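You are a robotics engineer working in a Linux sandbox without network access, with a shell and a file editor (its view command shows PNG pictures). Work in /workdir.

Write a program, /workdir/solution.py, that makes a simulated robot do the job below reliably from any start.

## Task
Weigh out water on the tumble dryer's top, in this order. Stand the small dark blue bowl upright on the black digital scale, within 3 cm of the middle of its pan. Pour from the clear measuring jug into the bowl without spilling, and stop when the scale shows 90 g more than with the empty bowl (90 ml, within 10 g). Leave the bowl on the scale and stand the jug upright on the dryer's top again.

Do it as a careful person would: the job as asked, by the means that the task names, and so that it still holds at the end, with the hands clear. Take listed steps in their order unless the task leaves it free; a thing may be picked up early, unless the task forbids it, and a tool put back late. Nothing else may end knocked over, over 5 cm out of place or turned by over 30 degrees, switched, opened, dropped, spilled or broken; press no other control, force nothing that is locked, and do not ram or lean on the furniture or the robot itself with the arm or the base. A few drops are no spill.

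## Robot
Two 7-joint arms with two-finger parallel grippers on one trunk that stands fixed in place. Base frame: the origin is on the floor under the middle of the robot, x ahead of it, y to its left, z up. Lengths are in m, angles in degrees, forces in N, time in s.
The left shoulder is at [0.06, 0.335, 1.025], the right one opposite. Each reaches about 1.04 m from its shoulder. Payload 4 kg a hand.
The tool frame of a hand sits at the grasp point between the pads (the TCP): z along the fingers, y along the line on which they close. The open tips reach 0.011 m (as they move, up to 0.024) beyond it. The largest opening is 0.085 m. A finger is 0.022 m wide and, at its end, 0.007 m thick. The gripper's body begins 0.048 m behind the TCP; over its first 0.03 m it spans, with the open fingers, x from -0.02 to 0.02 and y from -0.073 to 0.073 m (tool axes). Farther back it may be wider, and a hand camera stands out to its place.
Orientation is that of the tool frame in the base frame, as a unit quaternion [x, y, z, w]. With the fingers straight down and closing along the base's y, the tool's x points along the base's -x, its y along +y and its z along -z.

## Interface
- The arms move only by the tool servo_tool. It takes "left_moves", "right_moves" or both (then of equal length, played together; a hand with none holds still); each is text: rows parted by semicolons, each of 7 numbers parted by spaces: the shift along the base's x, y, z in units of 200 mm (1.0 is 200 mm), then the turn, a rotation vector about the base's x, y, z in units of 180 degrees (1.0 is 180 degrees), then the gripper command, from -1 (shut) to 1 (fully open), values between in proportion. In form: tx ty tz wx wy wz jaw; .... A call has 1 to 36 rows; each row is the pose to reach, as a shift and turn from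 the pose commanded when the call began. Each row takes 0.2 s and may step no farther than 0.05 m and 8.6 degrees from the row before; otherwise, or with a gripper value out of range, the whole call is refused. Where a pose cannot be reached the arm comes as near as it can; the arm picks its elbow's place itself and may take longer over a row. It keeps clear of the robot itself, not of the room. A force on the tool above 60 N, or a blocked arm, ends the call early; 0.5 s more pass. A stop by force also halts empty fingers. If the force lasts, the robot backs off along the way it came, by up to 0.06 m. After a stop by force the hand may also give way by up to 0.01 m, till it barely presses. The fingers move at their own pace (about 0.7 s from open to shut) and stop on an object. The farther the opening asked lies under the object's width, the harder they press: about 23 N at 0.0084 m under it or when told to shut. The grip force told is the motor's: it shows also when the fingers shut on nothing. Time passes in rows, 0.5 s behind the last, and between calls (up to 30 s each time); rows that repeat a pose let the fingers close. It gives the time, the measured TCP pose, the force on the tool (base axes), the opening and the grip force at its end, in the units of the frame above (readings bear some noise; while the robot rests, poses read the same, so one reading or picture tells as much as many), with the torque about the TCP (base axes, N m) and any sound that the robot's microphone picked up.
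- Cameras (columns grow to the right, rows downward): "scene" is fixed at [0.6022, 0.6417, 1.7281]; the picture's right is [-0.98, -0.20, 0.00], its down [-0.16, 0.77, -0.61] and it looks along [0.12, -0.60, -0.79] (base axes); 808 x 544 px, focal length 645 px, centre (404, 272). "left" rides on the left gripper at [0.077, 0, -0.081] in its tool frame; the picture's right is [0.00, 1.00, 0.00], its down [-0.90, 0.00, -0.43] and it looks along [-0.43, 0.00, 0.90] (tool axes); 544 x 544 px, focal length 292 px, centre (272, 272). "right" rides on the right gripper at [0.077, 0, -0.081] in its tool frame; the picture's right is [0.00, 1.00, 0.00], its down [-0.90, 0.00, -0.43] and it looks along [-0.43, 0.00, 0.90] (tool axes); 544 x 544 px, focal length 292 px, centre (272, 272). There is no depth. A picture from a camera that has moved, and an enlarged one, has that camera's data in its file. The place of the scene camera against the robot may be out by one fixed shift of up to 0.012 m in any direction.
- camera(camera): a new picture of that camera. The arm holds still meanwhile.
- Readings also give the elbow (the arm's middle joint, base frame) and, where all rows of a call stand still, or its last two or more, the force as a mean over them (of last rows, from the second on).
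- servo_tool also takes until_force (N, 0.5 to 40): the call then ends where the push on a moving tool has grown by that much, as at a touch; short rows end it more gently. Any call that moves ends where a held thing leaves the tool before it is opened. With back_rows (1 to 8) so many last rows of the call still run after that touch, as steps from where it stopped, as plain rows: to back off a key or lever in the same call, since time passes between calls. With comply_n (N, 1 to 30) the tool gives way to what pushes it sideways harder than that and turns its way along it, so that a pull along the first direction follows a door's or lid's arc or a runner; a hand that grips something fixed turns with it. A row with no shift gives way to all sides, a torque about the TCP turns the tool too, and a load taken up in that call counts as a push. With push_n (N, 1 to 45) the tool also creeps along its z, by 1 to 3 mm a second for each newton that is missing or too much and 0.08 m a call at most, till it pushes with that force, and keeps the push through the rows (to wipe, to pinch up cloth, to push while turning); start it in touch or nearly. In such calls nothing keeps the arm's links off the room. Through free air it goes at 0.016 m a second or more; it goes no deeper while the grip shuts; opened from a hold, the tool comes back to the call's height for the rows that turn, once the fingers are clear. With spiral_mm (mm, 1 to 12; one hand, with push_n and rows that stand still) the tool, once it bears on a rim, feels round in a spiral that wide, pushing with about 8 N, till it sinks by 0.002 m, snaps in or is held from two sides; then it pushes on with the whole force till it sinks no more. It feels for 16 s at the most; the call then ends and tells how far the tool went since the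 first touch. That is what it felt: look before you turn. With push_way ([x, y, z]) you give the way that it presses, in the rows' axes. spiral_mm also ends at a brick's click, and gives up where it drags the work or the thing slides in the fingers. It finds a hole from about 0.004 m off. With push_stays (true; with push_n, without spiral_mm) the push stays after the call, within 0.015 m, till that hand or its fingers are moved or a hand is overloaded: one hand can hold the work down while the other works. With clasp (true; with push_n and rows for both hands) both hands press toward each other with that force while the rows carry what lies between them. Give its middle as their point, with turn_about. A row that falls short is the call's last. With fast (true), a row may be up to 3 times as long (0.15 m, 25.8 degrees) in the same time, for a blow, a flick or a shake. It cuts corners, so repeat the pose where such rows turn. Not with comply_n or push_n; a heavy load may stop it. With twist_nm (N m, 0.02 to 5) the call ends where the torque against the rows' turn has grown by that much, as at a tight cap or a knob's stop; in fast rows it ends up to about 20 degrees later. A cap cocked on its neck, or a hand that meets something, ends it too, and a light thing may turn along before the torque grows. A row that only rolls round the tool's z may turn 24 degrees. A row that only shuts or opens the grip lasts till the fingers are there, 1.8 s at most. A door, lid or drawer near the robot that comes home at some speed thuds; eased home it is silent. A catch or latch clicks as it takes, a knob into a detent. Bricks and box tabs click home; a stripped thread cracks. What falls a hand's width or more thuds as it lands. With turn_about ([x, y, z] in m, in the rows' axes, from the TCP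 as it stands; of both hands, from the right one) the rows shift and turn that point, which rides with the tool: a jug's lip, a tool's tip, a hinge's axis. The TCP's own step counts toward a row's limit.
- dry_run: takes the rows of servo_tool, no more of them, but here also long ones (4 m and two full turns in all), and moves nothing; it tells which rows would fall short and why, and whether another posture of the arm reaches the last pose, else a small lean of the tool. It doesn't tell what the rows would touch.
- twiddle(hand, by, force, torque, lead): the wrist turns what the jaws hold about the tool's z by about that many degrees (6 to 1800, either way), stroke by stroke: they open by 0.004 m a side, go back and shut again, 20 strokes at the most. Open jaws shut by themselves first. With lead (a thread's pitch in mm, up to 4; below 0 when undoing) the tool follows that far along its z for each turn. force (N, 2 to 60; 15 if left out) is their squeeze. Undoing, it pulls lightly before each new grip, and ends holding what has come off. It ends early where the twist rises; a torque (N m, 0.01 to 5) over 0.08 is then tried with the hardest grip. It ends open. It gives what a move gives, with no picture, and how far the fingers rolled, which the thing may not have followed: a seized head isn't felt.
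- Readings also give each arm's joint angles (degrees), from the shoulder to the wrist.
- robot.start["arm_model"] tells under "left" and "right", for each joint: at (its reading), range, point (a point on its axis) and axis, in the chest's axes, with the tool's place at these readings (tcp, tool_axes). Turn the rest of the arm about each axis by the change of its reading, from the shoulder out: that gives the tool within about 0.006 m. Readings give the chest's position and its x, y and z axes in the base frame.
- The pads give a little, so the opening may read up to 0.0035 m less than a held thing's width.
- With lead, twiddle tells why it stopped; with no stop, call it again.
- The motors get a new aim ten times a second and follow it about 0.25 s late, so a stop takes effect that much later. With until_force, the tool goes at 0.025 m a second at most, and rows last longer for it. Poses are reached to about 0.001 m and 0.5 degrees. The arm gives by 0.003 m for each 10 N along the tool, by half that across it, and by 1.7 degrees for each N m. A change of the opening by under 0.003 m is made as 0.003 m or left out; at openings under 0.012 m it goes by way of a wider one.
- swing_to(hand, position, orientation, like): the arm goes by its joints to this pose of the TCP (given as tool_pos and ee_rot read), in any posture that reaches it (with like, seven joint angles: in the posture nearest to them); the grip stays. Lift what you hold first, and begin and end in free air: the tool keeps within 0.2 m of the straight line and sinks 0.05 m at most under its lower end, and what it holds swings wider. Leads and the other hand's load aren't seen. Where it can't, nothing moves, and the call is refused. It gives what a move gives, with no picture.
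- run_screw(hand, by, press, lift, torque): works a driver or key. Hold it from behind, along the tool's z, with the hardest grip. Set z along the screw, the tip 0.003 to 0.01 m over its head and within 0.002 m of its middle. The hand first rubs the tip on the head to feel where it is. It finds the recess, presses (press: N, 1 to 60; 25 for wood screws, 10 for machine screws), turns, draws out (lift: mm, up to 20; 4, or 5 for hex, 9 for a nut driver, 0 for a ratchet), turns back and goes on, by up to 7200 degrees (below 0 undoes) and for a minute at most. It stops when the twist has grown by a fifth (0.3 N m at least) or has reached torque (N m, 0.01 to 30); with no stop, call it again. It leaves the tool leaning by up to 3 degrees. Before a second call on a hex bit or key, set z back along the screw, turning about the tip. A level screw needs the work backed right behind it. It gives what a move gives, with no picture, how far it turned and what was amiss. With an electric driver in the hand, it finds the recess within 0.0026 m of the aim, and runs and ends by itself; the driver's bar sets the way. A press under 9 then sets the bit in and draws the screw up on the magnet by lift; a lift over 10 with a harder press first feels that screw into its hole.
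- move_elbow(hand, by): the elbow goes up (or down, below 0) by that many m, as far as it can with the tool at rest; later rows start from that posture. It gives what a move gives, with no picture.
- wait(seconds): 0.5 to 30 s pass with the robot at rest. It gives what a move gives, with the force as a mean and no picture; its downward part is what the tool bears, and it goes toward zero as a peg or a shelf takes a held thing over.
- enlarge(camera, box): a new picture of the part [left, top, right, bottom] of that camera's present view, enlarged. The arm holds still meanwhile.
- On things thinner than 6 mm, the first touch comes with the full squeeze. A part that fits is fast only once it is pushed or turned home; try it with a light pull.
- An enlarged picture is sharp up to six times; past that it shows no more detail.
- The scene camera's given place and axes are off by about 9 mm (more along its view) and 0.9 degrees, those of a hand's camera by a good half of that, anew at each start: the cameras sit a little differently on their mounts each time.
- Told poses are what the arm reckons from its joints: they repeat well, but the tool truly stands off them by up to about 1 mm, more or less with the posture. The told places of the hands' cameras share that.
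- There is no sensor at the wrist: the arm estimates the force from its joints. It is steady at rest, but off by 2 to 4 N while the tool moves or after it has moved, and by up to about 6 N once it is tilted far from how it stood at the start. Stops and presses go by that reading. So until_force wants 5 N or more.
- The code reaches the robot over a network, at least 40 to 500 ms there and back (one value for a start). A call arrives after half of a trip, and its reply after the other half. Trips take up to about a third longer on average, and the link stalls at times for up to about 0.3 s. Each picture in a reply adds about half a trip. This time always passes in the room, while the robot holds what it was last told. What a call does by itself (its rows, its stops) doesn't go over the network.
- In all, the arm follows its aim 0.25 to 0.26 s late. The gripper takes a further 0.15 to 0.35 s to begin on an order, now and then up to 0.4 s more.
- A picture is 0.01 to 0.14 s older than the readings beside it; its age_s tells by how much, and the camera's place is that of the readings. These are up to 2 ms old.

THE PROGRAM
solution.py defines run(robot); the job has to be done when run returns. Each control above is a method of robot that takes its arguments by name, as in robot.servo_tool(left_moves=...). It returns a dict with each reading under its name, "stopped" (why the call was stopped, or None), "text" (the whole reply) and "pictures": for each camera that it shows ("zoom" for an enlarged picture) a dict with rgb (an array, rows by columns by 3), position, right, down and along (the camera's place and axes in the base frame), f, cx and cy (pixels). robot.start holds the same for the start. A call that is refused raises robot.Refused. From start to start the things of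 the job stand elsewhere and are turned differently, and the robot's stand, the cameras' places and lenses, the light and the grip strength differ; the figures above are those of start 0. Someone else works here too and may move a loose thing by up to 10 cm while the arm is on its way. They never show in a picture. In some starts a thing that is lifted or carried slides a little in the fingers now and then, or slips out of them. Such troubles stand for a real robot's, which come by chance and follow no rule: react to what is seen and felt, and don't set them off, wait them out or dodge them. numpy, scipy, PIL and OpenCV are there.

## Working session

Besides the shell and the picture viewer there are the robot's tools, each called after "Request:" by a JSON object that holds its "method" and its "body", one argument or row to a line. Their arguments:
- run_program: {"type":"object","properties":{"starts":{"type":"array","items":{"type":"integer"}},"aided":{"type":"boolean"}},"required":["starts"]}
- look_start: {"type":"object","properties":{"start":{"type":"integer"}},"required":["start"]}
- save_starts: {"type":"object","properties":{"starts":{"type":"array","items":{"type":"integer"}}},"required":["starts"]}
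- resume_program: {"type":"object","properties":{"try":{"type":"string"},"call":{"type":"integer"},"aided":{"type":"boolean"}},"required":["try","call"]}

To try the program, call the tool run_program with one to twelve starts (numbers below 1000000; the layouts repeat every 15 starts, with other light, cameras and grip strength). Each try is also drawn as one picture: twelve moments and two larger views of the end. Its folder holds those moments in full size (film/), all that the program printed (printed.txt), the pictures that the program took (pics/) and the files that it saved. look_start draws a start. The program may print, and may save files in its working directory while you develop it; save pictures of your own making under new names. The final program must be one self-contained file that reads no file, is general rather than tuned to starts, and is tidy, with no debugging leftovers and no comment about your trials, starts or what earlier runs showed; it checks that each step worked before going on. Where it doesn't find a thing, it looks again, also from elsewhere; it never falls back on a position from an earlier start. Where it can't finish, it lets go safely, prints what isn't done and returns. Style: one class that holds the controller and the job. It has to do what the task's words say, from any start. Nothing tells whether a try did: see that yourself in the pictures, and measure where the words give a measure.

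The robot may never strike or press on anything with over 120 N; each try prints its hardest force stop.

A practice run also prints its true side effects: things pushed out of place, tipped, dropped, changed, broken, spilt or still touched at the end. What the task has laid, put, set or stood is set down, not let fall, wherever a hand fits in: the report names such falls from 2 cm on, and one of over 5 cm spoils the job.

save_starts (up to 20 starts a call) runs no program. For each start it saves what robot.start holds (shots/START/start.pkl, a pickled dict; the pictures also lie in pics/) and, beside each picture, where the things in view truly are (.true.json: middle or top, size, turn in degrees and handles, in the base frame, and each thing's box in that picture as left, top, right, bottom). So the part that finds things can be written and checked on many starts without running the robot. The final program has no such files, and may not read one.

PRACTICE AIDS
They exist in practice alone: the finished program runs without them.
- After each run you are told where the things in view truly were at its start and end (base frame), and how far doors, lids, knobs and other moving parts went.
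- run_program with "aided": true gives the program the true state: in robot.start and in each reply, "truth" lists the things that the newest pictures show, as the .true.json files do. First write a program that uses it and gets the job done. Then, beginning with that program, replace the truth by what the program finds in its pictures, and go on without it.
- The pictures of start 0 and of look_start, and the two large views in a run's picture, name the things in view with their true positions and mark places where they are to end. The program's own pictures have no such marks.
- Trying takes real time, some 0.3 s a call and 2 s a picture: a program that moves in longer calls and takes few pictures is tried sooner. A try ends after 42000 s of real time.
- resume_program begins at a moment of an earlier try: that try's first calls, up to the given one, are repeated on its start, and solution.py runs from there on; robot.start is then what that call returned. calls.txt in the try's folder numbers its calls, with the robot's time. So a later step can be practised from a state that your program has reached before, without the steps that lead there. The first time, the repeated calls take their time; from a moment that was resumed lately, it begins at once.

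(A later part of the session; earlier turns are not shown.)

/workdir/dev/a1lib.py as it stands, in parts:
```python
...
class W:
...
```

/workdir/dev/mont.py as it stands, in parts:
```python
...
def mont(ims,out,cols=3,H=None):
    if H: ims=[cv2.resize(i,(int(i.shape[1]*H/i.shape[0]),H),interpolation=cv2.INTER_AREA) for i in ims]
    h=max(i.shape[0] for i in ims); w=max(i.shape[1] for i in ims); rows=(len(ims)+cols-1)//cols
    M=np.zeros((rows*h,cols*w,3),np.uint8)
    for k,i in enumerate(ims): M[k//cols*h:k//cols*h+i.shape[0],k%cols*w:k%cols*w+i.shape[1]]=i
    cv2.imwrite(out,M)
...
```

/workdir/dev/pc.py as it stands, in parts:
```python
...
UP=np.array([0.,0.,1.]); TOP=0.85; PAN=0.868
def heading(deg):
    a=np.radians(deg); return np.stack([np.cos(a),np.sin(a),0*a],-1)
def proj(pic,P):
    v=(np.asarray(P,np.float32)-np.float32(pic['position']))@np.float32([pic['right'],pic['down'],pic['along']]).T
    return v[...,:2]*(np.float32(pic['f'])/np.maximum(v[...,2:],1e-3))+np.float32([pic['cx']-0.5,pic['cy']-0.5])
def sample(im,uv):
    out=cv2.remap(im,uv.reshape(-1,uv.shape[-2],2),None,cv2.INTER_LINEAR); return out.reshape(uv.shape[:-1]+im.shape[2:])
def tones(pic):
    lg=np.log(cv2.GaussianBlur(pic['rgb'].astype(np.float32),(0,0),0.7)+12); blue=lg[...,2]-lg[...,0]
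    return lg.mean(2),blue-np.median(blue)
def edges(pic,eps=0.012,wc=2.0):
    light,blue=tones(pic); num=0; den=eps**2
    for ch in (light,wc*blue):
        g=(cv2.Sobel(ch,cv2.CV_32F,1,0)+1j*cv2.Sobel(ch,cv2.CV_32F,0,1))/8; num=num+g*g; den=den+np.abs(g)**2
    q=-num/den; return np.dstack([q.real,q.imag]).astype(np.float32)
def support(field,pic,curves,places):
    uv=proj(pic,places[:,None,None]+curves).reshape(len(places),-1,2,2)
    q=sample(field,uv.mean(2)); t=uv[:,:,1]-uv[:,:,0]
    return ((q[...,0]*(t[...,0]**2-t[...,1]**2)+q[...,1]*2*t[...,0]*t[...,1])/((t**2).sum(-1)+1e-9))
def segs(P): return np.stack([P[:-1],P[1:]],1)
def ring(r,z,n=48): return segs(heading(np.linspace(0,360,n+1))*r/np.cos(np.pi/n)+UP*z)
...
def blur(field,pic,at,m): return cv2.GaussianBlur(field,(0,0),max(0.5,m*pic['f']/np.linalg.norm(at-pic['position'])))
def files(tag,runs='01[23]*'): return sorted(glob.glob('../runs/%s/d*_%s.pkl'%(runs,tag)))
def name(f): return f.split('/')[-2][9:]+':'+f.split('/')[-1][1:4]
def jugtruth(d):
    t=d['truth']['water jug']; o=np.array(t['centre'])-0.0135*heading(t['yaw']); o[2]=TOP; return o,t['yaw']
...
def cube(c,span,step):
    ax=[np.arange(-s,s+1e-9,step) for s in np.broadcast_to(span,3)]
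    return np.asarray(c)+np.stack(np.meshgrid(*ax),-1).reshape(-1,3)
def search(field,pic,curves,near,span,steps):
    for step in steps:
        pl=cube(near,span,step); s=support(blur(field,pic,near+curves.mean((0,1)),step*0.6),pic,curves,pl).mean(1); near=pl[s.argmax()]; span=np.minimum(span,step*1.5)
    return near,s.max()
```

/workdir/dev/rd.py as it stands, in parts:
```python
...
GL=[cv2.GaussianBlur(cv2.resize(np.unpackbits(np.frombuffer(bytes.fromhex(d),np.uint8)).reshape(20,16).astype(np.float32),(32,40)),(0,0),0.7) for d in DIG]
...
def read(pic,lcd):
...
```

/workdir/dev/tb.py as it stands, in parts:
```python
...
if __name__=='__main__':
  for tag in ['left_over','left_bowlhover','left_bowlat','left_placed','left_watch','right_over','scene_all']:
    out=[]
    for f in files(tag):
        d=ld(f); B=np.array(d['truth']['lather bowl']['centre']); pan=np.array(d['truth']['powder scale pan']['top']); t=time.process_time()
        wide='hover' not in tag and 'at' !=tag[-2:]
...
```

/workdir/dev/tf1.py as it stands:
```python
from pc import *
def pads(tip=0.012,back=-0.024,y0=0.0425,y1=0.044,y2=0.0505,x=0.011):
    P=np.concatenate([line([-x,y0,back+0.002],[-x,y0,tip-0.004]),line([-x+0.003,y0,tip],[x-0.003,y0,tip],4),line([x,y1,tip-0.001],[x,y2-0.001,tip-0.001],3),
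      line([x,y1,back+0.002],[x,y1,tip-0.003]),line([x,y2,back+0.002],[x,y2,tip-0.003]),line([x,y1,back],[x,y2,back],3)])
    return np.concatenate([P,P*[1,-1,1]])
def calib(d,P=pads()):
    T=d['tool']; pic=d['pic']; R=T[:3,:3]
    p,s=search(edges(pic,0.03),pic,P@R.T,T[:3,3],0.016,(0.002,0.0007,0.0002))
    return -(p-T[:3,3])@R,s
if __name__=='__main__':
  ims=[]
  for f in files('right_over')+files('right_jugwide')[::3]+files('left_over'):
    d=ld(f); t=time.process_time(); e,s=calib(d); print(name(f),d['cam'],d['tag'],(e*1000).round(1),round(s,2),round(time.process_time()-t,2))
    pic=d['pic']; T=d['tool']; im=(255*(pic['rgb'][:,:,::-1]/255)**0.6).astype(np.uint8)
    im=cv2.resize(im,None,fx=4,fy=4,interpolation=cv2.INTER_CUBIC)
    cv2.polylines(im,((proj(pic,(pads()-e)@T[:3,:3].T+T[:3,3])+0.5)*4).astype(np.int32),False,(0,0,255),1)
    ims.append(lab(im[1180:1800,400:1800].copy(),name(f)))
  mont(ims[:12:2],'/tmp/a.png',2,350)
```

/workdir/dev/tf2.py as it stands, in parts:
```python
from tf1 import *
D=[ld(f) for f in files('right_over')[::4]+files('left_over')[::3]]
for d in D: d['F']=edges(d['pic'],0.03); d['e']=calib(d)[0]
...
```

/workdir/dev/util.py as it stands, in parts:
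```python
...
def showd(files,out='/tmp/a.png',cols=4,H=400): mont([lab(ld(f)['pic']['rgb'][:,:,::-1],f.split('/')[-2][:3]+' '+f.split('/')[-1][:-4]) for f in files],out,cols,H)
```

```bash
cd /workdir/dev; sed -i 's/def pads(tip=0.012,back=-0.024,y0=0.0425,y1=0.044,y2=0.0505,x=0.011)/def pads(tip=0.012,back=-0.0237,y0=0.0425,y1=0.0449,y2=0.0499,x=0.0101)/' tf1.py
cat > cal.py <<'E'
from tf1 import *
import functools
@functools.lru_cache(None)
def cal(run,cam): 
    fs=sorted(glob.glob(run+'/d*_%s_over.pkl'%cam)); return calib(ld(fs[0]))[0]
def ldc(f,on=True,bias=np.zeros(3)):
    d=ld(f)
    if on and d['cam']!='scene': d['pic']['position']=np.array(d['pic']['position'])+d['tool'][:3,:3]@(cal(os.path.dirname(f).replace('014_','013_'),d['cam'])-bias)
    return d
def rot(P,yaw):
    c,s=np.cos(np.radians(yaw)),np.sin(np.radians(yaw)); return P@np.array([[c,s,0],[-s,c,0],[0,0,1]])
A=np.r_[np.arange(0,150,7.5),np.arange(150,211,5),np.arange(217.5,361,7.5)]
def rim(dr=0,z=0.145): return segs(heading(A)*(dr+np.interp(abs(A-180),[0,5,10,15,20,25,35],[0.0698,0.0688,0.066,0.063,0.061,0.0595,0.058]))[:,None]+UP*z)
E
cat > tj1.py <<'E'
from cal import *
print(np.mean([cal(os.path.dirname(f),c) for f in files('left_over') for c in('left','right')],0)*1000)
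for on in (False,True):
  for tag in ('right_jug','right_handlepre','right_rimhover'):
    E=[]
    for f in files(tag):
        d=ldc(f,on); pic=d['pic']; o,yaw=jugtruth(d); fl=edges(pic,0.012)
        p,s=search(fl,pic,rot(np.concatenate([rim(-0.001),rim(0.001)]),yaw),o,0.016,(0.002,0.0005))
        E.append(np.r_[(p-o)*1000,s])
    E=np.array(E); print(on,tag,np.median(E,0).round(2),E.std(0).round(2),np.abs(E-np.median(E,0)).max(0).round(2))
E
time python tj1.py
```

```text
[0.5652 1.4121 1.8074]
False right_jug [-0.5   2.75  0.75  0.68] [3.26 1.94 4.87 0.04] [ 6.5   4.25 10.25  0.1 ]
False right_handlepre [-0.5   2.5   1.    0.38] [5.11 3.07 3.58 0.04] [10.5  6.5  7.5  0.1]
False right_rimhover [0.   2.   0.   0.51] [2.8  2.77 5.01 0.06] [ 5.5   6.   10.5   0.14]
True right_jug [-0.5   0.5   1.5   0.69] [1.29 1.51 1.09 0.04] [2.5 3.  3.5 0.1]
True right_handlepre [-0.5  -0.5   1.    0.38] [3.77 2.33 1.7  0.04] [12.   6.5  3.5  0.1]
True right_rimhover [ 1.   -0.5   0.5   0.51] [0.92 1.35 0.78 0.06] [2.   3.5  1.5  0.14]
real	0m26.922s
user	0m26.516s
sys	0m0.867s
```

```bash
cd /workdir/dev; cat > tj2.py <<'E'
from cal import *
ims=[]
for f in files('right_jug')[::6]+files('right_handlepre')[::5]+files('left_watch')[::5]:
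    d=ldc(f); pic=d['pic']; o,yaw=jugtruth(d); fl=edges(pic,0.012)
    if 'jug' in d['tag']: o,s=search(fl,pic,rot(np.concatenate([rim(-0.001),rim(0.001)]),yaw),o,0.016,(0.002,0.0005))
    H=np.array([(0.058,0.135),(0.075,0.135),(0.088,0.130),(0.095,0.115),(0.095,0.075),(0.095,0.033)])
    C=[rim(),ring(0.048,0.004),ring(0.053,0.075)]+[segs(np.c_[H[:,0],np.full(len(H),y),H[:,1]]) for y in(-0.0105,0.0105)]
    k=3; im=cv2.resize(pic['rgb'][:,:,::-1],None,fx=k,fy=k,interpolation=cv2.INTER_CUBIC); uv=(proj(pic,rot(np.concatenate(C),yaw)+o)+0.5)*k
    for u in uv.reshape(-1,2): cv2.circle(im,(int(u[0]),int(u[1])),2,(0,0,255),-1)
    lo=np.maximum(uv.min((0,1))-40,0).astype(int); hi=(uv.max((0,1))+40).astype(int)
    ims.append(lab(im[lo[1]:hi[1],lo[0]:hi[0]].copy(),name(f)))
mont(ims,'/tmp/a.png',3,420)
E
time python tj2.py
```

```text
real	0m2.669s
user	0m2.735s
sys	0m0.097s
```

View /tmp/a.png

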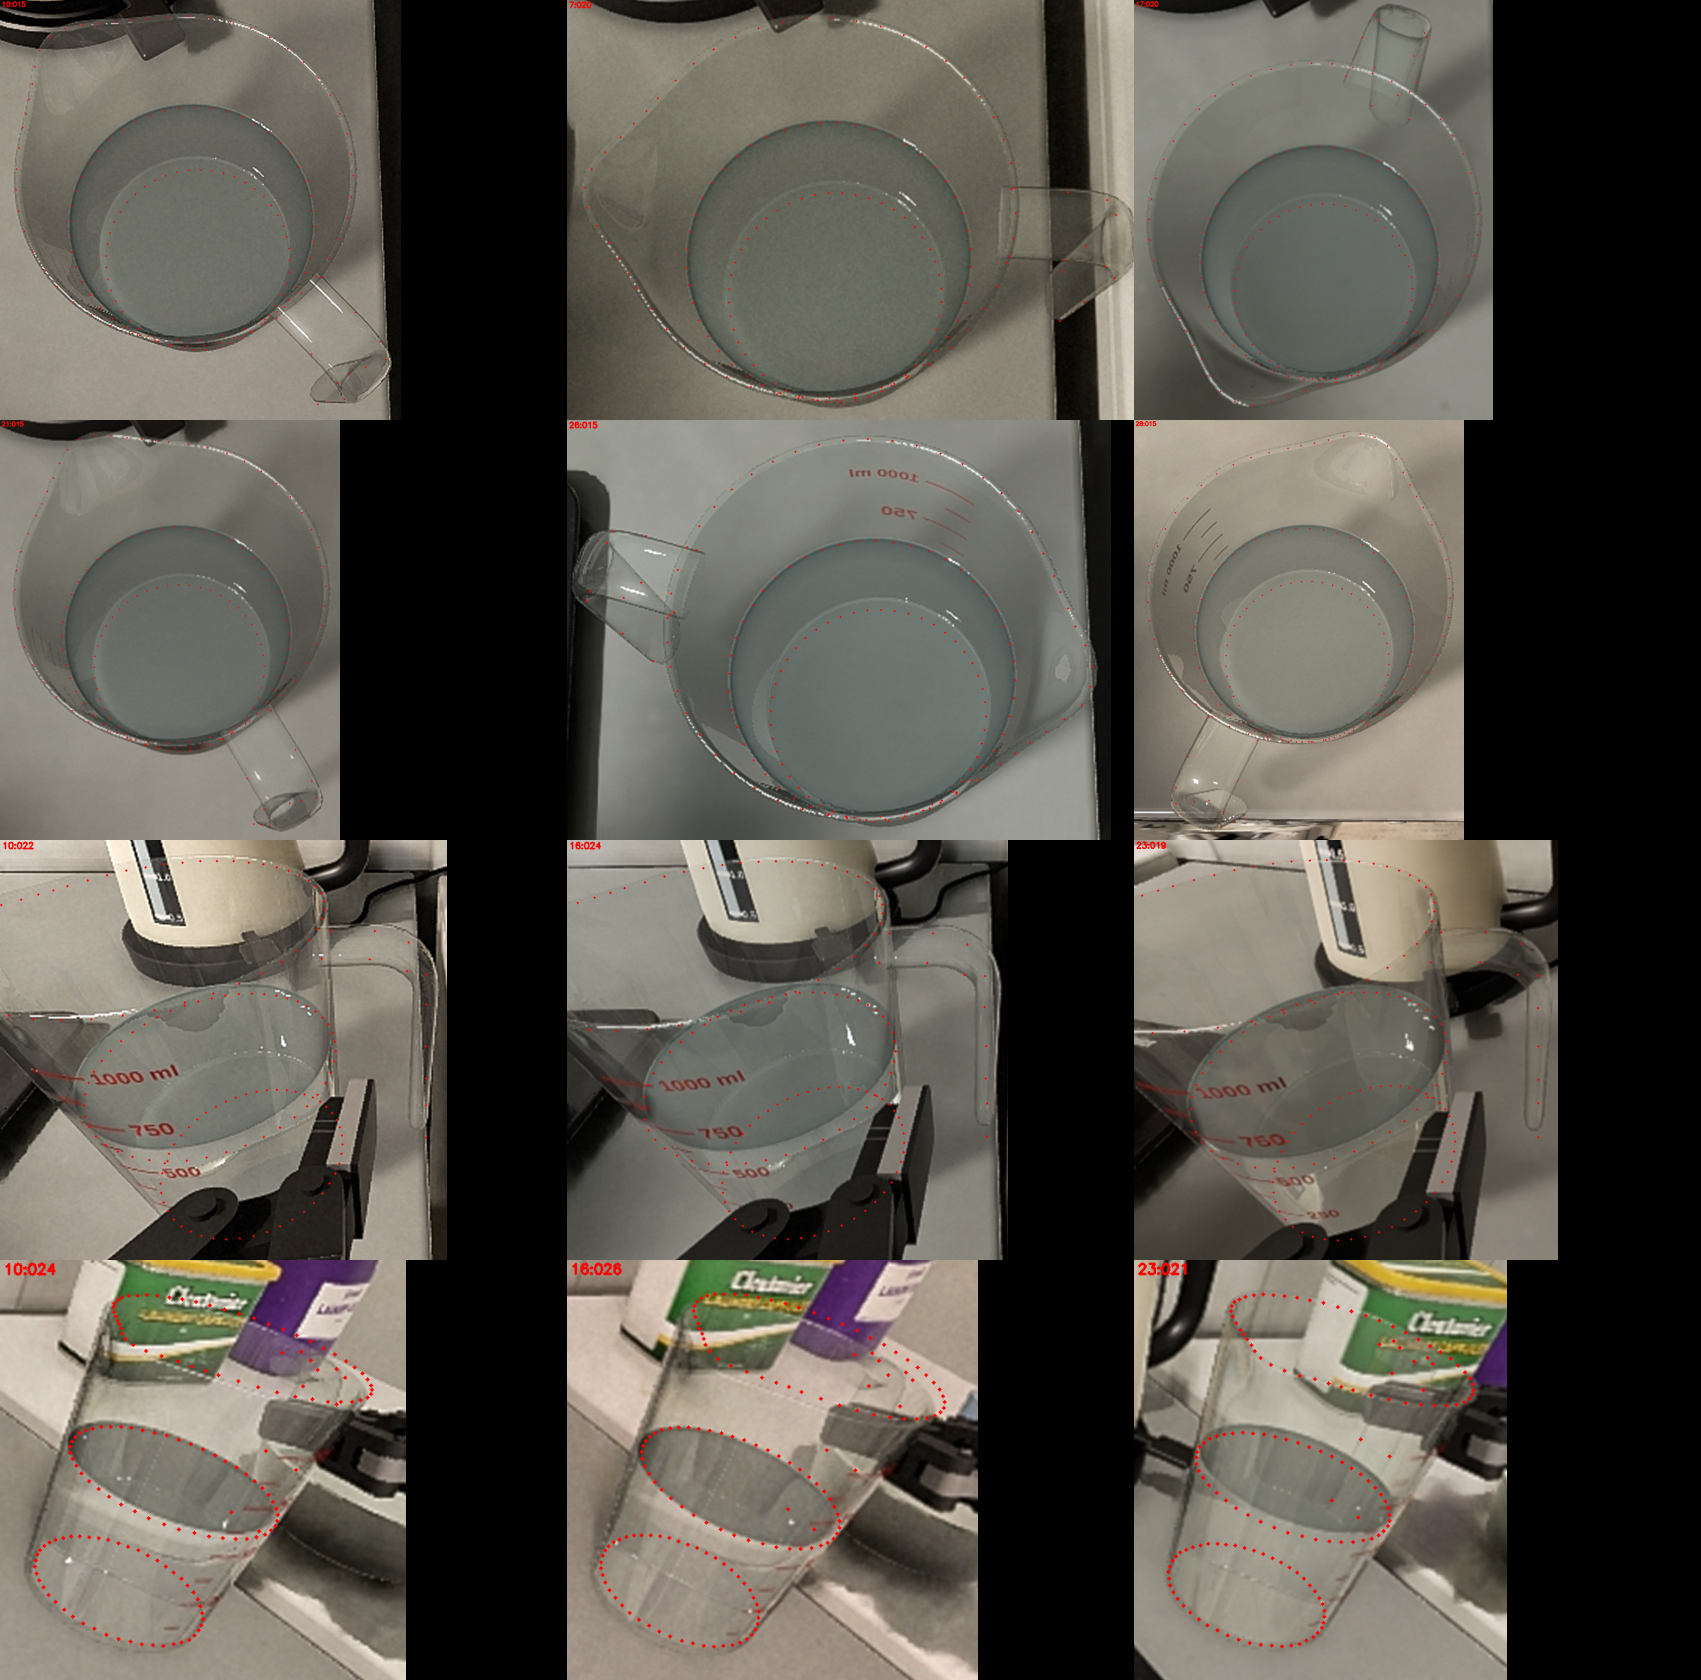

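```bash
cd /workdir/dev; cat > tj3.py <<'E'
from cal import *
H=np.array([(0.062,0.134),(0.069,0.134),(0.076,0.134),(0.083,0.133),(0.089,0.129),(0.094,0.120),(0.0955,0.105),(0.0955,0.085),(0.095,0.065),(0.0945,0.045)])
HANDLE=np.concatenate([segs(np.c_[H[:,0],np.full(len(H),y),H[:,1]]) for y in(-0.0105,0.0105)])
RIM=np.concatenate([rim(-0.001),rim(0.001)])
def water(l,n=48): return ring(0.049+l*0.055,l,n)
def spot_jug(pic,near,span):
    f=edges(pic,0.012); b=blur(f,pic,near+UP*0.1,0.0015); pl=cube(near,[span,span,0],0.004)
    s=support(b,pic,ring(0.058,0.145,24),pl).mean(1); k=np.argsort(-s)[:3000]; pl=pl[k]
    s=s[k]+np.max([support(b,pic,water(l,24),pl).mean(1) for l in np.arange(0.05,0.11,0.006)],0)
    far=np.linalg.norm(pl-pl[s.argmax()],axis=1)>0.025
    return pl[s.argmax()],s.max()/2,s[far].max()/2
def fit_jug(pic,o):
    f=edges(pic,0.012)
    o,s=search(f,pic,ring(0.058,0.145),o,[0.012,0.012,0],(0.002,0.0007)); b=blur(f,pic,o+UP*0.14,0.001)
    Y=np.arange(0,360,2.); M=np.concatenate([HANDLE,rim()[20:32]])
    sc=np.array([support(b,pic,rot(M,y),o[None]).mean() for y in Y]); yaw=Y[sc.argmax()]; second=sc[np.abs((Y-yaw+180)%360-180)>20].max()
    o,s=search(f,pic,rot(RIM,yaw),o,[0.003,0.003,0.003],(0.001,0.0004)); b=blur(f,pic,o+UP*0.14,0.0005)
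    Y=yaw+np.arange(-5,5.1,0.5); s2=[support(b,pic,rot(M,y),o[None]).mean() for y in Y]; yaw=Y[np.argmax(s2)]
    L=np.arange(0.04,0.12,0.0005); s3=[support(b,pic,water(l),o[None]).mean() for l in L]
    return o,yaw,L[np.argmax(s3)],s,sc.max(),second,max(s3)
if __name__=='__main__':
  for tag in ('right_over','right_jugwide','right_after','left_over','left_placed','right_handlehigh'):
    E=[]
    for f in files(tag):
        d=ldc(f); o,yaw=jugtruth(d); t=time.process_time(); p,s,s2=spot_jug(d['pic'],np.array([0.8,-0.1,TOP]),0.3); E.append([np.linalg.norm(p-o)*1000,s,s2,time.process_time()-t])
    E=np.array(E); print(tag,len(E),'bad',(E[:,0]>10).sum(),'min',E.min(0).round(2),'med',np.median(E,0).round(2),'max',E.max(0).round(2))
  for f in files('right_jug'):
    d=ldc(f); o,yaw=jugtruth(d); t=time.process_time(); p,s,s2=spot_jug(d['pic'],o+[0.02,0.01,0],0.06); r=fit_jug(d['pic'],p)
    print(name(f),((r[0]-o)*1000).round(1),round((r[1]-yaw+180)%360-180,1),round(r[2]*1000,1),np.round(r[3:],2),round(float(s),2),round(time.process_time()-t,2))
E
time python tj3.py
```

```text
right_over 30 bad 4 min [0.64 0.48 0.33 0.3 ] med [4.53 0.58 0.48 0.31] max [258.25   0.67   0.51   0.32]
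right_jugwide 32 bad 0 min [0.64 0.58 0.31 0.3 ] med [3.28 0.66 0.42 0.31] max [6.51 0.74 0.49 0.33]
right_after 17 bad 0 min [0.91 0.5  0.21 0.32] med [2.12 0.57 0.28 0.32] max [4.65 0.66 0.46 0.35]
left_over 15 bad 9 min [1.05 0.33 0.28 0.31] med [207.17   0.39   0.35   0.32] max [429.53   0.47   0.43   0.33]
left_placed 15 bad 10 min [1.05 0.32 0.31 0.31] med [178.97   0.38   0.34   0.32] max [437.81   0.48   0.41   0.35]
right_handlehigh 15 bad 4 min [1.58 0.32 0.27 0.3 ] med [4.27 0.4  0.32 0.32] max [410.88   0.49   0.36   0.35]
10:015 [1.3 2.3 2.7] 0.5 76.0 [0.72 0.42 0.14 0.72] 0.6 0.15
10:020 [-0.2  2.5  2.5] 0.5 76.5 [0.73 0.34 0.16 0.73] 0.55 0.15
14:015 [-0.5  1.   0.9] 0.5 76.5 [0.68 0.31 0.18 0.78] 0.6 0.15
5:015 [0.9 1.5 1.7] 0.0 77.0 [0.71 0.34 0.19 0.73] 0.59 0.15
5:020 [-0.8  2.2  1.1] 0.5 77.0 [0.69 0.34 0.13 0.75] 0.57 0.15
7:015 [-5.  -1.8  1.3] -0.5 76.0 [0.62 0.38 0.16 0.68] 0.57 0.14
7:020 [-2.9 -0.4 -1.3] 0.5 76.5 [0.6  0.34 0.14 0.82] 0.51 0.15
15:015 [-1.2 -0.7  1.1] 0.5 77.0 [0.63 0.47 0.18 0.82] 0.64 0.14
15:020 [-0.6  0.9  0.9] -0.5 77.0 [0.7  0.48 0.19 0.82] 0.58 0.15
16:017 [2.3 1.7 1.3] 1.5 77.0 [0.65 0.43 0.18 0.79] 0.61 0.14
16:022 [2.2 0.2 2.7] 1.5 74.5 [0.68 0.39 0.14 0.77] 0.57 0.14
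17:015 [ 0.3 -2.7 -1.5] -0.5 77.0 [0.7  0.48 0.13 0.89] 0.67 0.14
17:020 [-2.2 -0.4  1.1] 0.5 74.5 [0.74 0.42 0.14 0.81] 0.58 0.14
17:025 [-0.8 -0.1  0.7] -0.5 76.0 [0.71 0.39 0.1  0.84] 0.57 0.14
18:015 [-0.4  2.9  1.7] 1.0 77.0 [0.71 0.32 0.18 0.77] 0.59 0.14
18:020 [-1.6  3.5  1.9] 1.0 77.0 [0.65 0.23 0.14 0.74] 0.53 0.14
19:017 [0.8 0.6 1.7] 1.0 77.0 [0.66 0.27 0.15 0.71] 0.48 0.14
19:022 [0.1 0.9 0.9] 0.5 77.0 [0.65 0.31 0.12 0.74] 0.51 0.14
21:015 [ 0.4 -1.8  1.3] 0.5 76.0 [0.74 0.39 0.18 0.74] 0.6 0.14
21:020 [-0.9 -1.5  0.5] 1.0 76.5 [0.72 0.4  0.17 0.78] 0.64 0.14
23:017 [-0.5  1.2  0.7] 0.5 76.0 [0.73 0.48 0.22 0.81] 0.62 0.14
24:017 [ 0.8 -0.2  2.5] -0.5 75.5 [0.73 0.49 0.16 0.79] 0.55 0.14
24:022 [1.3 1.2 2.3] 0.5 76.5 [0.71 0.41 0.18 0.75] 0.63 0.14
24:027 [0.4 2.2 2.3] 0.5 76.5 [0.72 0.35 0.15 0.78] 0.55 0.14
26:015 [-1.7 -1.6  0.3] 0.5 75.5 [0.71 0.39 0.11 0.83] 0.63 0.14
26:020 [-2.5  0.2  0.1] 0.0 72.0 [0.72 0.47 0.13 0.81] 0.57 0.14
26:025 [-1.8  0.5 -0.7] 1.0 76.0 [0.71 0.38 0.15 0.86] 0.6 0.14
27:015 [-0.1 -0.7  2.1] 0.0 77.0 [0.71 0.47 0.16 0.77] 0.63 0.15
27:020 [-1.1  0.6  2.3] 0.0 74.5 [0.73 0.46 0.18 0.77] 0.59 0.14
27:025 [-0.5  1.2  2.1] 0.5 74.5 [0.73 0.46 0.14 0.78] 0.57 0.14
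28:015 [ 1.2 -1.8  1.1] 0.0 76.0 [0.67 0.38 0.15 0.73] 0.6 0.14
28:020 [ 0.2 -1.2  2.1] 0.5 76.5 [0.69 0.38 0.15 0.75] 0.55 0.14
real	0m48.597s
user	0m47.008s
sys	0m1.260s
```

```bash
cd /workdir/dev; cat > tj4.py <<'E'
from tj3 import *
def spot(pic,near,span,wb):
    f=edges(pic,0.012); light,blue=tones(pic); b=blur(f,pic,near+UP*0.1,0.0015); pl=cube(near,[span,span,0],0.004)
    s=support(b,pic,ring(0.058,0.145,24),pl).mean(1); k=np.argsort(-s)[:4000]; pl=pl[k]; S=[]
    for l in np.arange(0.05,0.11,0.006):
        w=water(l,24); mid=np.array([0,0,l]); inner=sample(blue,proj(pic,pl[:,None]+mid+(w[:,0]-mid)*0.9)); outer=sample(blue,proj(pic,pl[:,None]+mid+(w[:,0]-mid)*1.12))
        S.append(support(b,pic,w,pl).mean(1)+wb*np.clip((inner-outer)/0.05,-1,1).mean(1))
    s=(s[k]+np.max(S,0))/(2+wb)
    far=np.linalg.norm(pl-pl[s.argmax()],axis=1)>0.025
    return pl[s.argmax()],s.max(),s[far].max()
for wb in (1,):
  for tag in ('right_over','right_jugwide','right_after','left_over','right_handlehigh','right_rimhover'):
    E=[]
    for f in files(tag):
        d=ldc(f); o,yaw=jugtruth(d); t=time.process_time(); p,s,s2=spot(d['pic'],np.array([0.8,-0.1,TOP]),0.3,wb); E.append([np.linalg.norm(p-o)*1000,s,s2,time.process_time()-t])
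        if E[-1][0]>10 and 'left' not in tag: print(name(f),p,o,s)
    E=np.array(E); print(wb,tag,len(E),'bad',(E[:,0]>10).sum(),'min',E.min(0).round(2),'med',np.median(E,0).round(2),'max',E.max(0).round(2))
E
time python tj4.py
```

```text
1 right_over 30 bad 0 min [0.54 0.55 0.32 0.45] med [3.78 0.65 0.38 0.46] max [6.08 0.75 0.48 0.49]
1 right_jugwide 32 bad 0 min [0.64 0.71 0.31 0.43] med [3.18 0.77 0.4  0.47] max [6.94 0.83 0.47 0.49]
1 right_after 17 bad 0 min [0.91 0.62 0.25 0.46] med [2.5  0.69 0.34 0.47] max [4.23 0.76 0.47 0.5 ]
1 left_over 15 bad 9 min [1.05 0.33 0.32 0.44] med [12.46  0.49  0.35  0.45] max [434.78   0.6    0.52   0.48]
5:021 [ 1.1   -0.096  0.85 ] [ 0.7202 -0.2495  0.85  ] 0.3483676
7:021 [ 1.06 -0.3   0.85] [ 0.7239 -0.2015  0.85  ] 0.3697374
15:021 [0.76  0.064 0.85 ] [ 0.746  -0.1504  0.85  ] 0.44239202
21:021 [ 0.756 -0.372  0.85 ] [ 0.7955 -0.2015  0.85  ] 0.383456
23:018 [1.076 0.028 0.85 ] [ 0.755  -0.1238  0.85  ] 0.36321235
24:028 [ 0.972 -0.4    0.85 ] [ 0.7472 -0.1515  0.85  ] 0.36143604
1 right_handlehigh 15 bad 6 min [0.91 0.35 0.3  0.45] med [6.98 0.38 0.34 0.46] max [409.61   0.44   0.4    0.48]
1 right_rimhover 17 bad 0 min [0.16 0.53 0.27 0.47] med [1.4  0.6  0.33 0.48] max [4.59 0.65 0.48 0.5 ]
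real	1m3.633s
user	1m1.992s
sys	0m1.174s
```

```bash
cd /workdir/dev; cat > ts.py <<'E'
from cal import *
exec(open('rd.py').read().split('def lcd_crop')[0])
def flat(pic,mid,yaw,rows,cols,step):
    ahead,left=np.meshgrid(((rows-1)/2-np.arange(rows))*step,((cols-1)/2-np.arange(cols))*step,indexing='ij')
    P=mid+ahead[...,None]*heading(yaw)+left[...,None]*heading(yaw+90)
    return sample(cv2.cvtColor(pic['rgb'],cv2.COLOR_RGB2GRAY),proj(pic,P)),P
def panels(pic,near,span):
    n=int(span*2000); g,P=flat(pic,np.r_[near[:2],PAN],0,n,n,0.001); out=[]
    for level in range(25,250,12):
        for c in cv2.findContours((g>level).astype(np.uint8),cv2.RETR_LIST,cv2.CHAIN_APPROX_NONE)[0]:
            if not 120<len(c)<260: continue
            box=cv2.boxPoints(cv2.minAreaRect(c)); a,b=sorted([box[1]-box[0],box[2]-box[1]],key=np.linalg.norm); h,w=np.linalg.norm(a),np.linalg.norm(b)
            miss=abs(w-59)+abs(h-23)*2+30*(1-cv2.contourArea(c)/(w*h))
            if miss<15:
                u,v=box.mean(0); out.append((miss,P[0,0]-[v*0.001,u*0.001,0],np.degrees(np.arctan(-b[1]/b[0])) if b[0] else 90))
    return sorted(out,key=lambda o:o[0])
def digits(pic,lcd,yaw):
    g=flat(pic,lcd,yaw,144,288,0.00025)[0]
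    m=(g>0.5*(np.percentile(g,10)+np.percentile(g[40:104,40:248],85))).astype(np.uint8)
    cs=cv2.findContours(m,cv2.RETR_EXTERNAL,cv2.CHAIN_APPROX_NONE)[0]
    if not cs: return None
    c=max(cs,key=cv2.contourArea)[:,0].astype(np.float32); q=np.array([c[np.argmax(c@d)] for d in ([-1,-1],[1,-1],[1,1],[-1,1])])
    c=cv2.warpPerspective(g,cv2.getPerspectiveTransform(q,np.float32([[0,0],[239,0],[239,95],[0,95]])),(240,96))[4:-4,4:-4]
    lo,hi=np.percentile(c,[5,80]); ink=np.clip((hi-c)/(hi-lo+1e-6),0,1).astype(np.float32)
    blobs=[s for s in cv2.connectedComponentsWithStats((ink>0.5).astype(np.uint8))[2][1:] if s[3]>40]
    if not blobs: return None
    x,y,w,h,_=max(blobs,key=lambda s:s[0]); v=''; worst=1
    for k in range(3):
        sx,sy=h*0.756/32,h/40; cx=x+w/2-h*(1.15+0.756*k)-0.5; cy=y+h*0.26-0.5
        s=cv2.warpAffine(cv2.GaussianBlur(ink,(0,0),1.0),np.float32([[sx,0,cx-sx*20.5],[0,sy,cy-sy*24.5]]),(42,50),flags=cv2.INTER_LINEAR|cv2.WARP_INVERSE_MAP)
        if s[5:-5,5:-5].mean()<0.1: break
        sc=[cv2.matchTemplate(s,g,cv2.TM_CCOEFF_NORMED).max() for g in GL]; worst=min(worst,max(sc))
        v=str(np.argmax(sc))+v
    return v,round(float(worst),2)
if __name__=='__main__':
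  for tag in ('left_over','right_over','right_scale','left_placed','left_scale','right_bowlover','left_watch','left_lcd','left_held'):
    out=[]
    for f in files(tag):
        d=ldc(f); P=np.array(d['truth']['powder scale pan']['top']); t=time.process_time(); c=panels(d['pic'],np.array([0.72,0,PAN]),0.3)
        if not c: out.append(name(f)+' NONE'); continue
        m,lcd,yaw=c[0]; e=((lcd+0.104*heading(yaw)-P)*1000).round()[:2].astype(int); r=digits(d['pic'],lcd,yaw)
        out.append('%d,%d/%.0f/%s'%(e[0],e[1],m,r and '%s(%.2f)'%r))
    print(tag,round(time.process_time()-t,2),' '.join(out))
E
time python ts.py
```

```text
left_over 0.04 0,3/2/0(0.91) 6,1/3/0(0.90) 6,-4/2/0(0.93) 2,-1/5/30(0.26) 0,-3/4/0(0.68) -3,4/2/0(0.92) 1,-2/4/0(0.82) 1,2/3/0(0.89) 1,2/7/0(0.71) 0,1/1/0(0.88) 2,-2/1/0(0.93) -2,-1/0/0(0.91) -1,1/3/0(0.89) 7,2/1/0(0.95) 3,-1/2/0(0.88)
right_over 0.06 3,4/4/0(0.89) 3,3/3/140(0.91) 0,-2/1/0(0.82) 0,-2/1/140(0.84) 1,2/2/0(0.90) 1,2/2/610(0.31) -1,-3/4/14(0.29) -1,-4/6/14(0.36) 0,0/0/0(0.87) 0,0/1/340(0.57) 4,0/1/0(0.89) 4,0/1/140(0.88) 0,-1/3/0(0.83) 0,-1/3/0(0.84) -2,3/2/0(0.76) -2,4/1/0(0.82) 1,-1/6/0(0.83) 1,-1/6/140(0.82) -1,-6/2/0(0.88) 0,-6/2/140(0.88) -1,0/2/0(0.93) -1,0/2/140(0.89) 3,2/3/0(0.87) 2,2/5/140(0.89) -3,-4/1/0(0.91) -3,-4/2/140(0.89) 2,-1/1/0(0.90) 2,-1/2/140(0.87) 4,-4/1/0(0.90) 4,-4/1/140(0.87)
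right_scale 0.04 3,3/3/0(0.97) 0,-3/0/0(0.97) 1,2/1/0(0.96) -1,-4/0/0(0.97) 0,0/0/0(0.96) 4,0/1/0(0.97) 0,-1/3/0(0.96) -2,3/1/0(0.95) 1,-1/0/0(0.96) -1,-6/1/0(0.95) -1,1/1/0(0.94) 2,2/0/0(0.95) -3,-5/1/0(0.96) 2,-1/0/0(0.97) 4,-4/1/0(0.96)
left_placed 0.05 0,3/3/140(0.90) 7,1/1/140(0.90) 6,-4/2/140(0.91) 2,-2/6/14(0.43) 0,-3/5/440(0.64) -2,4/2/140(0.88) 1,-2/1/0(0.93) 1,2/1/0(0.92) 1,2/6/140(0.83) 0,1/1/140(0.81) 2,-2/1/140(0.92) -2,-2/2/340(0.50) -1,2/2/140(0.89) 6,2/3/140(0.92) 3,0/3/140(0.75)
left_scale 0.05 0,3/0/140(0.96) 7,1/0/140(0.95) 6,-4/0/140(0.96) 1,-2/2/140(0.96) 0,-4/3/140(0.96) -2,4/1/140(0.96) 1,-2/0/0(0.96) 1,2/0/0(0.96) 1,2/0/140(0.96) 0,1/0/140(0.95) 2,-2/1/140(0.96) -2,-2/1/140(0.95) -1,1/0/140(0.95) 6,2/3/140(0.96) 4,-1/2/140(0.97)
right_bowlover 0.04 4,4/7/1(0.41) 0,-2/7/4(0.60) 1,2/2/0(0.88) -1,-4/0/0(0.92) 0,0/1/0(0.92) 4,0/1/0(0.91) 0,-2/2/0(0.87) -2,3/2/0(0.82) 1,-1/0/0(0.88) 0,-6/2/0(0.87) -1,1/6/01(0.39) 2,2/2/0(0.93) -3,-5/2/0(0.94) 1,-1/3/0(0.92) 4,-4/1/0(0.92)
left_watch 0.06 2,0/2/140(0.95) 5,-2/1/140(0.96) 2,-4/3/140(0.95) 2,-3/1/140(0.93) 1,-3/2/140(0.90) 0,0/0/140(0.93) 0,-3/3/40(0.32) 1,-1/3/30(0.33) 2,-1/0/140(0.76) 1,-1/3/140(0.90) 1,-2/3/140(0.91) -1,-2/3/140(0.93) 0,0/0/140(0.95) 4,1/6/140(0.95) 1,-3/3/040(0.36)
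left_lcd 0.04 2,0/3/140(0.95) 5,-2/0/140(0.96) 2,-4/3/140(0.97) 2,-3/1/140(0.96) 1,-3/1/140(0.95) 0,0/1/140(0.95) 0,-3/3/40(0.35) 2,0/0/30(0.35) 2,-1/0/140(0.95) 2,-1/0/140(0.93) 1,-2/2/140(0.95) -1,-2/3/140(0.94) 0,0/0/140(0.95) 4,1/5/140(0.95) 1,-2/0/140(0.95)
left_held 0.05 2,0/2/140(0.96) 5,-2/1/140(0.94) 2,-4/3/140(0.95) 2,-3/1/140(0.95) 1,-3/2/140(0.88) 0,0/0/140(0.95) 0,-3/3/30(0.36) 1,-1/3/30(0.37) 2,-1/0/140(0.64) 1,-1/3/140(0.90) 1,-2/3/140(0.93) -1,-2/3/140(0.62) 0,0/0/140(0.94) 4,1/5/140(0.94) 1,-3/3/140(0.89)/workdir/dev/ts.py:13: RuntimeWarning: invalid value encountered in scalar divide
  miss=abs(w-59)+abs(h-23)*2+30*(1-cv2.contourArea(c)/(w*h))

real	0m11.640s
user	0m10.515s
sys	0m1.397s
```

```bash
cd /workdir/dev; python -c "
from pc import *
F=files('left_lcd'); W=files('left_watch'); print([name(f) for f in F])
showd([F[6],F[7],W[6],W[7]],'/tmp/a.png',4,400)
"
```

```text
['10:025', '14:020', '5:025', '7:025', '15:025', '16:027', '17:030', '18:025', '19:027', '21:025', '23:022', '24:032', '26:030', '27:030', '28:025']
```

View /tmp/a.png

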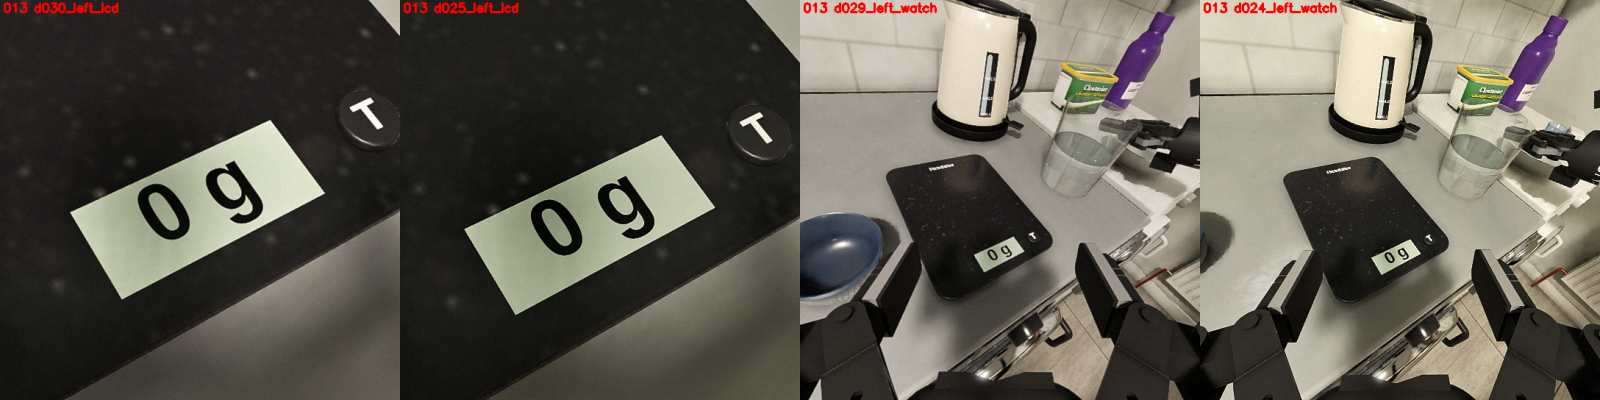

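```bash
cd /workdir/dev; python - <<'E'
s=open('ts.py').read()
s=s.replace("lo,hi=np.percentile(c,[5,80]); ink=np.clip((hi-c)/(hi-lo+1e-6),0,1).astype(np.float32)","ink=1-c/(cv2.morphologyEx(c,cv2.MORPH_CLOSE,np.ones((27,27)))+1.0); lo,hi=np.percentile(ink,[30,96]); ink=np.clip((ink-lo)/(hi-lo+1e-6),0,1).astype(np.float32)")
s=s.replace("if s[5:-5,5:-5].mean()<0.1: break","if (s[5:-5,5:-5]>0.5).mean()<0.08: break")
open('ts.py','w').write(s)
E
python ts.py 2>/dev/null | sed -E 's/-?[0-9]+,-?[0-9]+\/[0-9]+\///g'; cat > ts2.py <<'E'
from ts import *
out=[]
for f in sorted(glob.glob('../runs/0*/z*.pkl')):
    d=ld(f); c=panels(d['pic'],np.array([0.72,0,PAN]),0.2)
    out.append(f[8:11]+':'+('NONE' if not c else '%s(%.2f)'%(digits(d['pic'],*c[0][1:]) or ('',0))))
print(' '.join(out))
E
python ts2.py 2>/dev/null
```

```text
left_over 0.04 0(0.91) 0(0.91) 0(0.92) 0(0.92) 0(0.89) 0(0.91) 0(0.87) 0(0.90) 0(0.89) 0(0.90) 0(0.93) 0(0.92) 0(0.92) 0(0.94) 0(0.90)
right_over 0.05 0(0.89) 140(0.90) 0(0.89) 140(0.87) 0(0.93) 140(0.56) 0(0.92) 140(0.90) 0(0.92) 140(0.89) 0(0.89) 140(0.87) 0(0.90) 0(0.88) 0(0.85) 0(0.88) 0(0.89) 140(0.86) 0(0.88) 140(0.88) 0(0.93) 140(0.91) 0(0.91) 140(0.85) 0(0.93) 140(0.89) 0(0.87) 140(0.90) 0(0.91) 140(0.87)
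right_scale 0.04 0(0.97) 0(0.96) 0(0.96) 0(0.97) 0(0.96) 0(0.97) 0(0.96) 0(0.95) 0(0.96) 0(0.95) 0(0.94) 0(0.95) 0(0.96) 0(0.97) 0(0.96)
left_placed 0.05 140(0.90) 140(0.77) 140(0.92) 140(0.90) 140(0.91) 140(0.89) 0(0.93) 0(0.91) 140(0.84) 140(0.55) 140(0.93) 140(0.77) 140(0.88) 140(0.92) 140(0.88)
left_scale 0.05 140(0.96) 140(0.96) 140(0.96) 140(0.96) 140(0.96) 140(0.96) 0(0.96) 0(0.96) 140(0.93) 140(0.94) 140(0.96) 140(0.95) 140(0.95) 140(0.96) 140(0.97)
right_bowlover 0.05 77(0.50) 0(0.88) 0(0.89) 0(0.92) 0(0.92) 0(0.90) 0(0.88) 0(0.86) 0(0.88) 0(0.87) 0(0.92) 0(0.92) 0(0.92) 0(0.90) 0(0.91)
left_watch 0.05 140(0.96) 140(0.96) 140(0.95) 140(0.93) 140(0.92) 140(0.95) 0(0.96) 0(0.97) 140(0.95) 140(0.92) 140(0.90) 140(0.94) 140(0.96) 140(0.96) 140(0.57)
left_lcd 0.04 140(0.95) 140(0.96) 140(0.97) 140(0.96) 140(0.96) 140(0.95) 0(0.94) 0(0.96) 140(0.96) 140(0.94) 140(0.96) 140(0.94) 140(0.95) 140(0.96) 140(0.96)
left_held 0.06 140(0.96) 140(0.94) 140(0.95) 140(0.95) 140(0.95) 140(0.95) 0(0.96) 0(0.95) 140(0.92) 140(0.96) 140(0.95) 140(0.89) 140(0.94) 140(0.95) 140(0.90)
010:140(0.97) 010:413(0.97) 010:192(0.97) 010:189(0.96) 010:189(0.96)
```

```bash
cd /workdir/dev; cat > tb2.py <<'E'
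from cal import *
RIM=np.concatenate([ring(0.044,0.043),ring(0.041,0.043)])
def spot_bowl(pic,near,span,pan):
    f=edges(pic,0.012); light,blue=tones(pic); pl=cube(near,[span,span,0],0.003)
    pl[:,2]=np.where((np.abs(pl[:,0]-pan[0]+0.018)<0.11)&(np.abs(pl[:,1]-pan[1])<0.085),PAN,TOP)
    b=blur(f,pic,near,0.0015); s=support(b,pic,ring(0.0425,0.043,24),pl).mean(1); k=np.argsort(-s)[:4000]; pl=pl[k]
    inner=sample(blue,proj(pic,pl[:,None]+ring(0.036,0.043,24)[:,0])); outer=sample(blue,proj(pic,pl[:,None]+ring(0.062,0.043,24)[:,0]))
    c=np.clip((inner-outer)/0.25,-1,1).mean(1); s=(s[k]+c)/2
    far=np.linalg.norm(pl-pl[s.argmax()],axis=1)>0.025
    p,s2=search(f,pic,RIM,pl[s.argmax()],[0.004,0.004,0],(0.001,0.0004))
    return p,s.max(),s[far].max(),s2
if __name__=='__main__':
  for tag in ['left_over','left_bowlhover','left_bowlat','left_placed','left_scale','left_watch','right_over','left_held']:
    E=[]
    for f in files(tag):
        d=ldc(f); B=np.array(d['truth']['lather bowl']['centre']); pan=np.array(d['truth']['powder scale pan']['top']); t=time.process_time()
        r=spot_bowl(d['pic'],np.array([0.8,0.05,TOP]),0.3,pan); E.append([np.linalg.norm((r[0]-B)[:2])*1000,*r[1:],time.process_time()-t])
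        if E[-1][0]>8: print('  ',name(f),r,B)
    E=np.array(E); G=E[E[:,0]<8]; print(tag,len(E),'bad',len(E)-len(G),'min',G.min(0).round(2),'med',np.median(G,0).round(2),'max',G.max(0).round(2))
E
time python tb2.py
```

```text
Traceback (most recent call last):
  File "/workdir/dev/tb2.py", line 17, in <module>
    r=spot_bowl(d['pic'],np.array([0.8,0.05,TOP]),0.3,pan); E.append([np.linalg.norm((r[0]-B)[:2])*1000,*r[1:],time.process_time()-t])
  File "/workdir/dev/tb2.py", line 6, in spot_bowl
    b=blur(f,pic,near,0.0015); s=support(b,pic,ring(0.0425,0.043,24),pl).mean(1); k=np.argsort(-s)[:4000]; pl=pl[k]
                                 ~~~~~~~^^^^^^^^^^^^^^^^^^^^^^^^^^^^^^^^
  File "/workdir/dev/pc.py", line 21, in support
    q=sample(field,uv.mean(2)); t=uv[:,:,1]-uv[:,:,0]
  File "/workdir/dev/pc.py", line 10, in sample
    out=cv2.remap(im,uv.reshape(-1,uv.shape[-2],2),None,cv2.INTER_LINEAR); return out.reshape(uv.shape[:-1]+im.shape[2:])
cv2.error: OpenCV(4.12.0) /io/opencv/modules/imgproc/src/imgwarp.cpp:1713: error: (-215:Assertion failed) dst.cols < SHRT_MAX && dst.rows < SHRT_MAX && src.cols < SHRT_MAX && src.rows < SHRT_MAX in function 'remap'


real	0m0.638s
user	0m0.583s
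sys	0m0.136s
```

```bash
cd /workdir/dev; sed -i 's/\[span,span,0\],0.003)/[span,span,0],0.004)/' tb2.py; time python tb2.py
```

```text
   14:002 (array([0.9965, 0.1601, 0.85  ]), np.float32(0.84128094), np.float32(0.4257387), np.float32(0.7405568)) [0.985 0.159 0.871]
   27:002 (array([0.9451, 0.1627, 0.85  ]), np.float32(0.890558), np.float32(0.42896068), np.float32(0.7691879)) [0.938 0.156 0.871]
left_over 15 bad 2 min [0.71 0.86 0.31 0.78 0.16] med [3.36 0.94 0.39 0.89 0.17] max [5.19 0.98 0.46 0.96 0.18]
   16:006 (array([0.7055, 0.1857, 0.85  ]), np.float32(0.7569847), np.float32(0.26025784), np.float32(0.65474194)) [0.72  0.182 0.871]
   19:006 (array([0.8001, 0.2505, 0.85  ]), np.float32(0.78588545), np.float32(0.37701088), np.float32(0.7594816)) [0.789 0.256 0.871]
   23:006 (array([0.9105, 0.1663, 0.85  ]), np.float32(0.6155733), np.float32(0.25884545), np.float32(0.6755641)) [0.91  0.158 0.871]
left_bowlhover 23 bad 3 min [0.14 0.55 0.22 0.53 0.17] med [2.79 0.73 0.27 0.67 0.18] max [6.67 0.79 0.38 0.76 0.21]
left_bowlat 15 bad 0 min [0.71 0.24 0.16 0.21 0.16] med [2.7  0.54 0.19 0.52 0.17] max [6.02 0.81 0.26 0.74 0.18]
   14:011 (array([0.7741, 0.0697, 0.868 ]), np.float32(0.9308736), np.float32(0.3122998), np.float32(0.85999006)) [0.766 0.069 0.889]
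left_placed 15 bad 1 min [0.71 0.85 0.32 0.83 0.16] med [2.93 0.93 0.39 0.87 0.17] max [7.07 0.96 0.46 0.92 0.2 ]
   5:012 (array([ 0.7305, -0.0339,  0.868 ]), np.float32(0.76183033), np.float32(0.39241266), np.float32(0.73641425)) [ 0.723 -0.031  0.889]
   18:012 (array([0.7877, 0.0301, 0.868 ]), np.float32(0.10045111), np.float32(0.09848587), np.float32(0.23155658)) [0.775 0.189 0.871]
left_scale 15 bad 2 min [0.32 0.35 0.15 0.37 0.17] med [4.14 0.86 0.31 0.78 0.17] max [7.52 0.89 0.42 0.87 0.2 ]
   18:024 (array([ 0.5045, -0.0909,  0.85  ]), np.float32(0.250212), np.float32(0.19376697), np.float32(0.3448536)) [0.775 0.189 0.871]
left_watch 15 bad 1 min [0.14 0.67 0.34 0.59 0.17] med [2.53 0.85 0.41 0.8  0.17] max [5.54 0.89 0.49 0.85 0.18]
   10:003 (array([0.9897, 0.2521, 0.85  ]), np.float32(0.74003613), np.float32(0.31730747), np.float32(0.74186593)) [0.981 0.244 0.871]
   7:003 (array([0.8091, 0.1885, 0.85  ]), np.float32(0.8562717), np.float32(0.32673365), np.float32(0.88447016)) [0.813 0.2   0.871]
   7:013 (array([0.7165, 0.0111, 0.868 ]), np.float32(0.84293795), np.float32(0.33380654), np.float32(0.8486635)) [0.721 0.019 0.889]
   21:003 (array([0.8415, 0.1931, 0.85  ]), np.float32(0.87512374), np.float32(0.37585303), np.float32(0.86726856)) [0.845 0.205 0.871]
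   21:013 (array([0.8147, 0.0101, 0.868 ]), np.float32(0.9138175), np.float32(0.3965207), np.float32(0.8443661)) [0.819 0.018 0.889]
   24:003 (array([ 0.8185, -0.1353,  0.85  ]), np.float32(0.36004746), np.float32(0.34339574), np.float32(0.5501974)) [0.798 0.288 0.871]
   26:003 (array([0.8507, 0.2085, 0.85  ]), np.float32(0.8394473), np.float32(0.35683972), np.float32(0.8656149)) [0.859 0.218 0.871]
   28:003 (array([0.8617, 0.2385, 0.85  ]), np.float32(0.7554708), np.float32(0.38975894), np.float32(0.6676514)) [0.858 0.247 0.871]
right_over 30 bad 8 min [0.86 0.56 0.32 0.53 0.16] med [3.12 0.86 0.39 0.83 0.17] max [7.93 0.92 0.46 0.9  0.19]
   18:027 (array([ 0.5047, -0.0899,  0.85  ]), np.float32(0.26065606), np.float32(0.23301162), np.float32(0.34749463)) [0.775 0.189 0.871]
left_held 15 bad 1 min [0.32 0.65 0.36 0.57 0.17] med [2.99 0.85 0.43 0.79 0.18] max [5.77 0.88 0.51 0.85 0.21]
real	0m29.975s
user	0m28.178s
sys	0m1.292s
```

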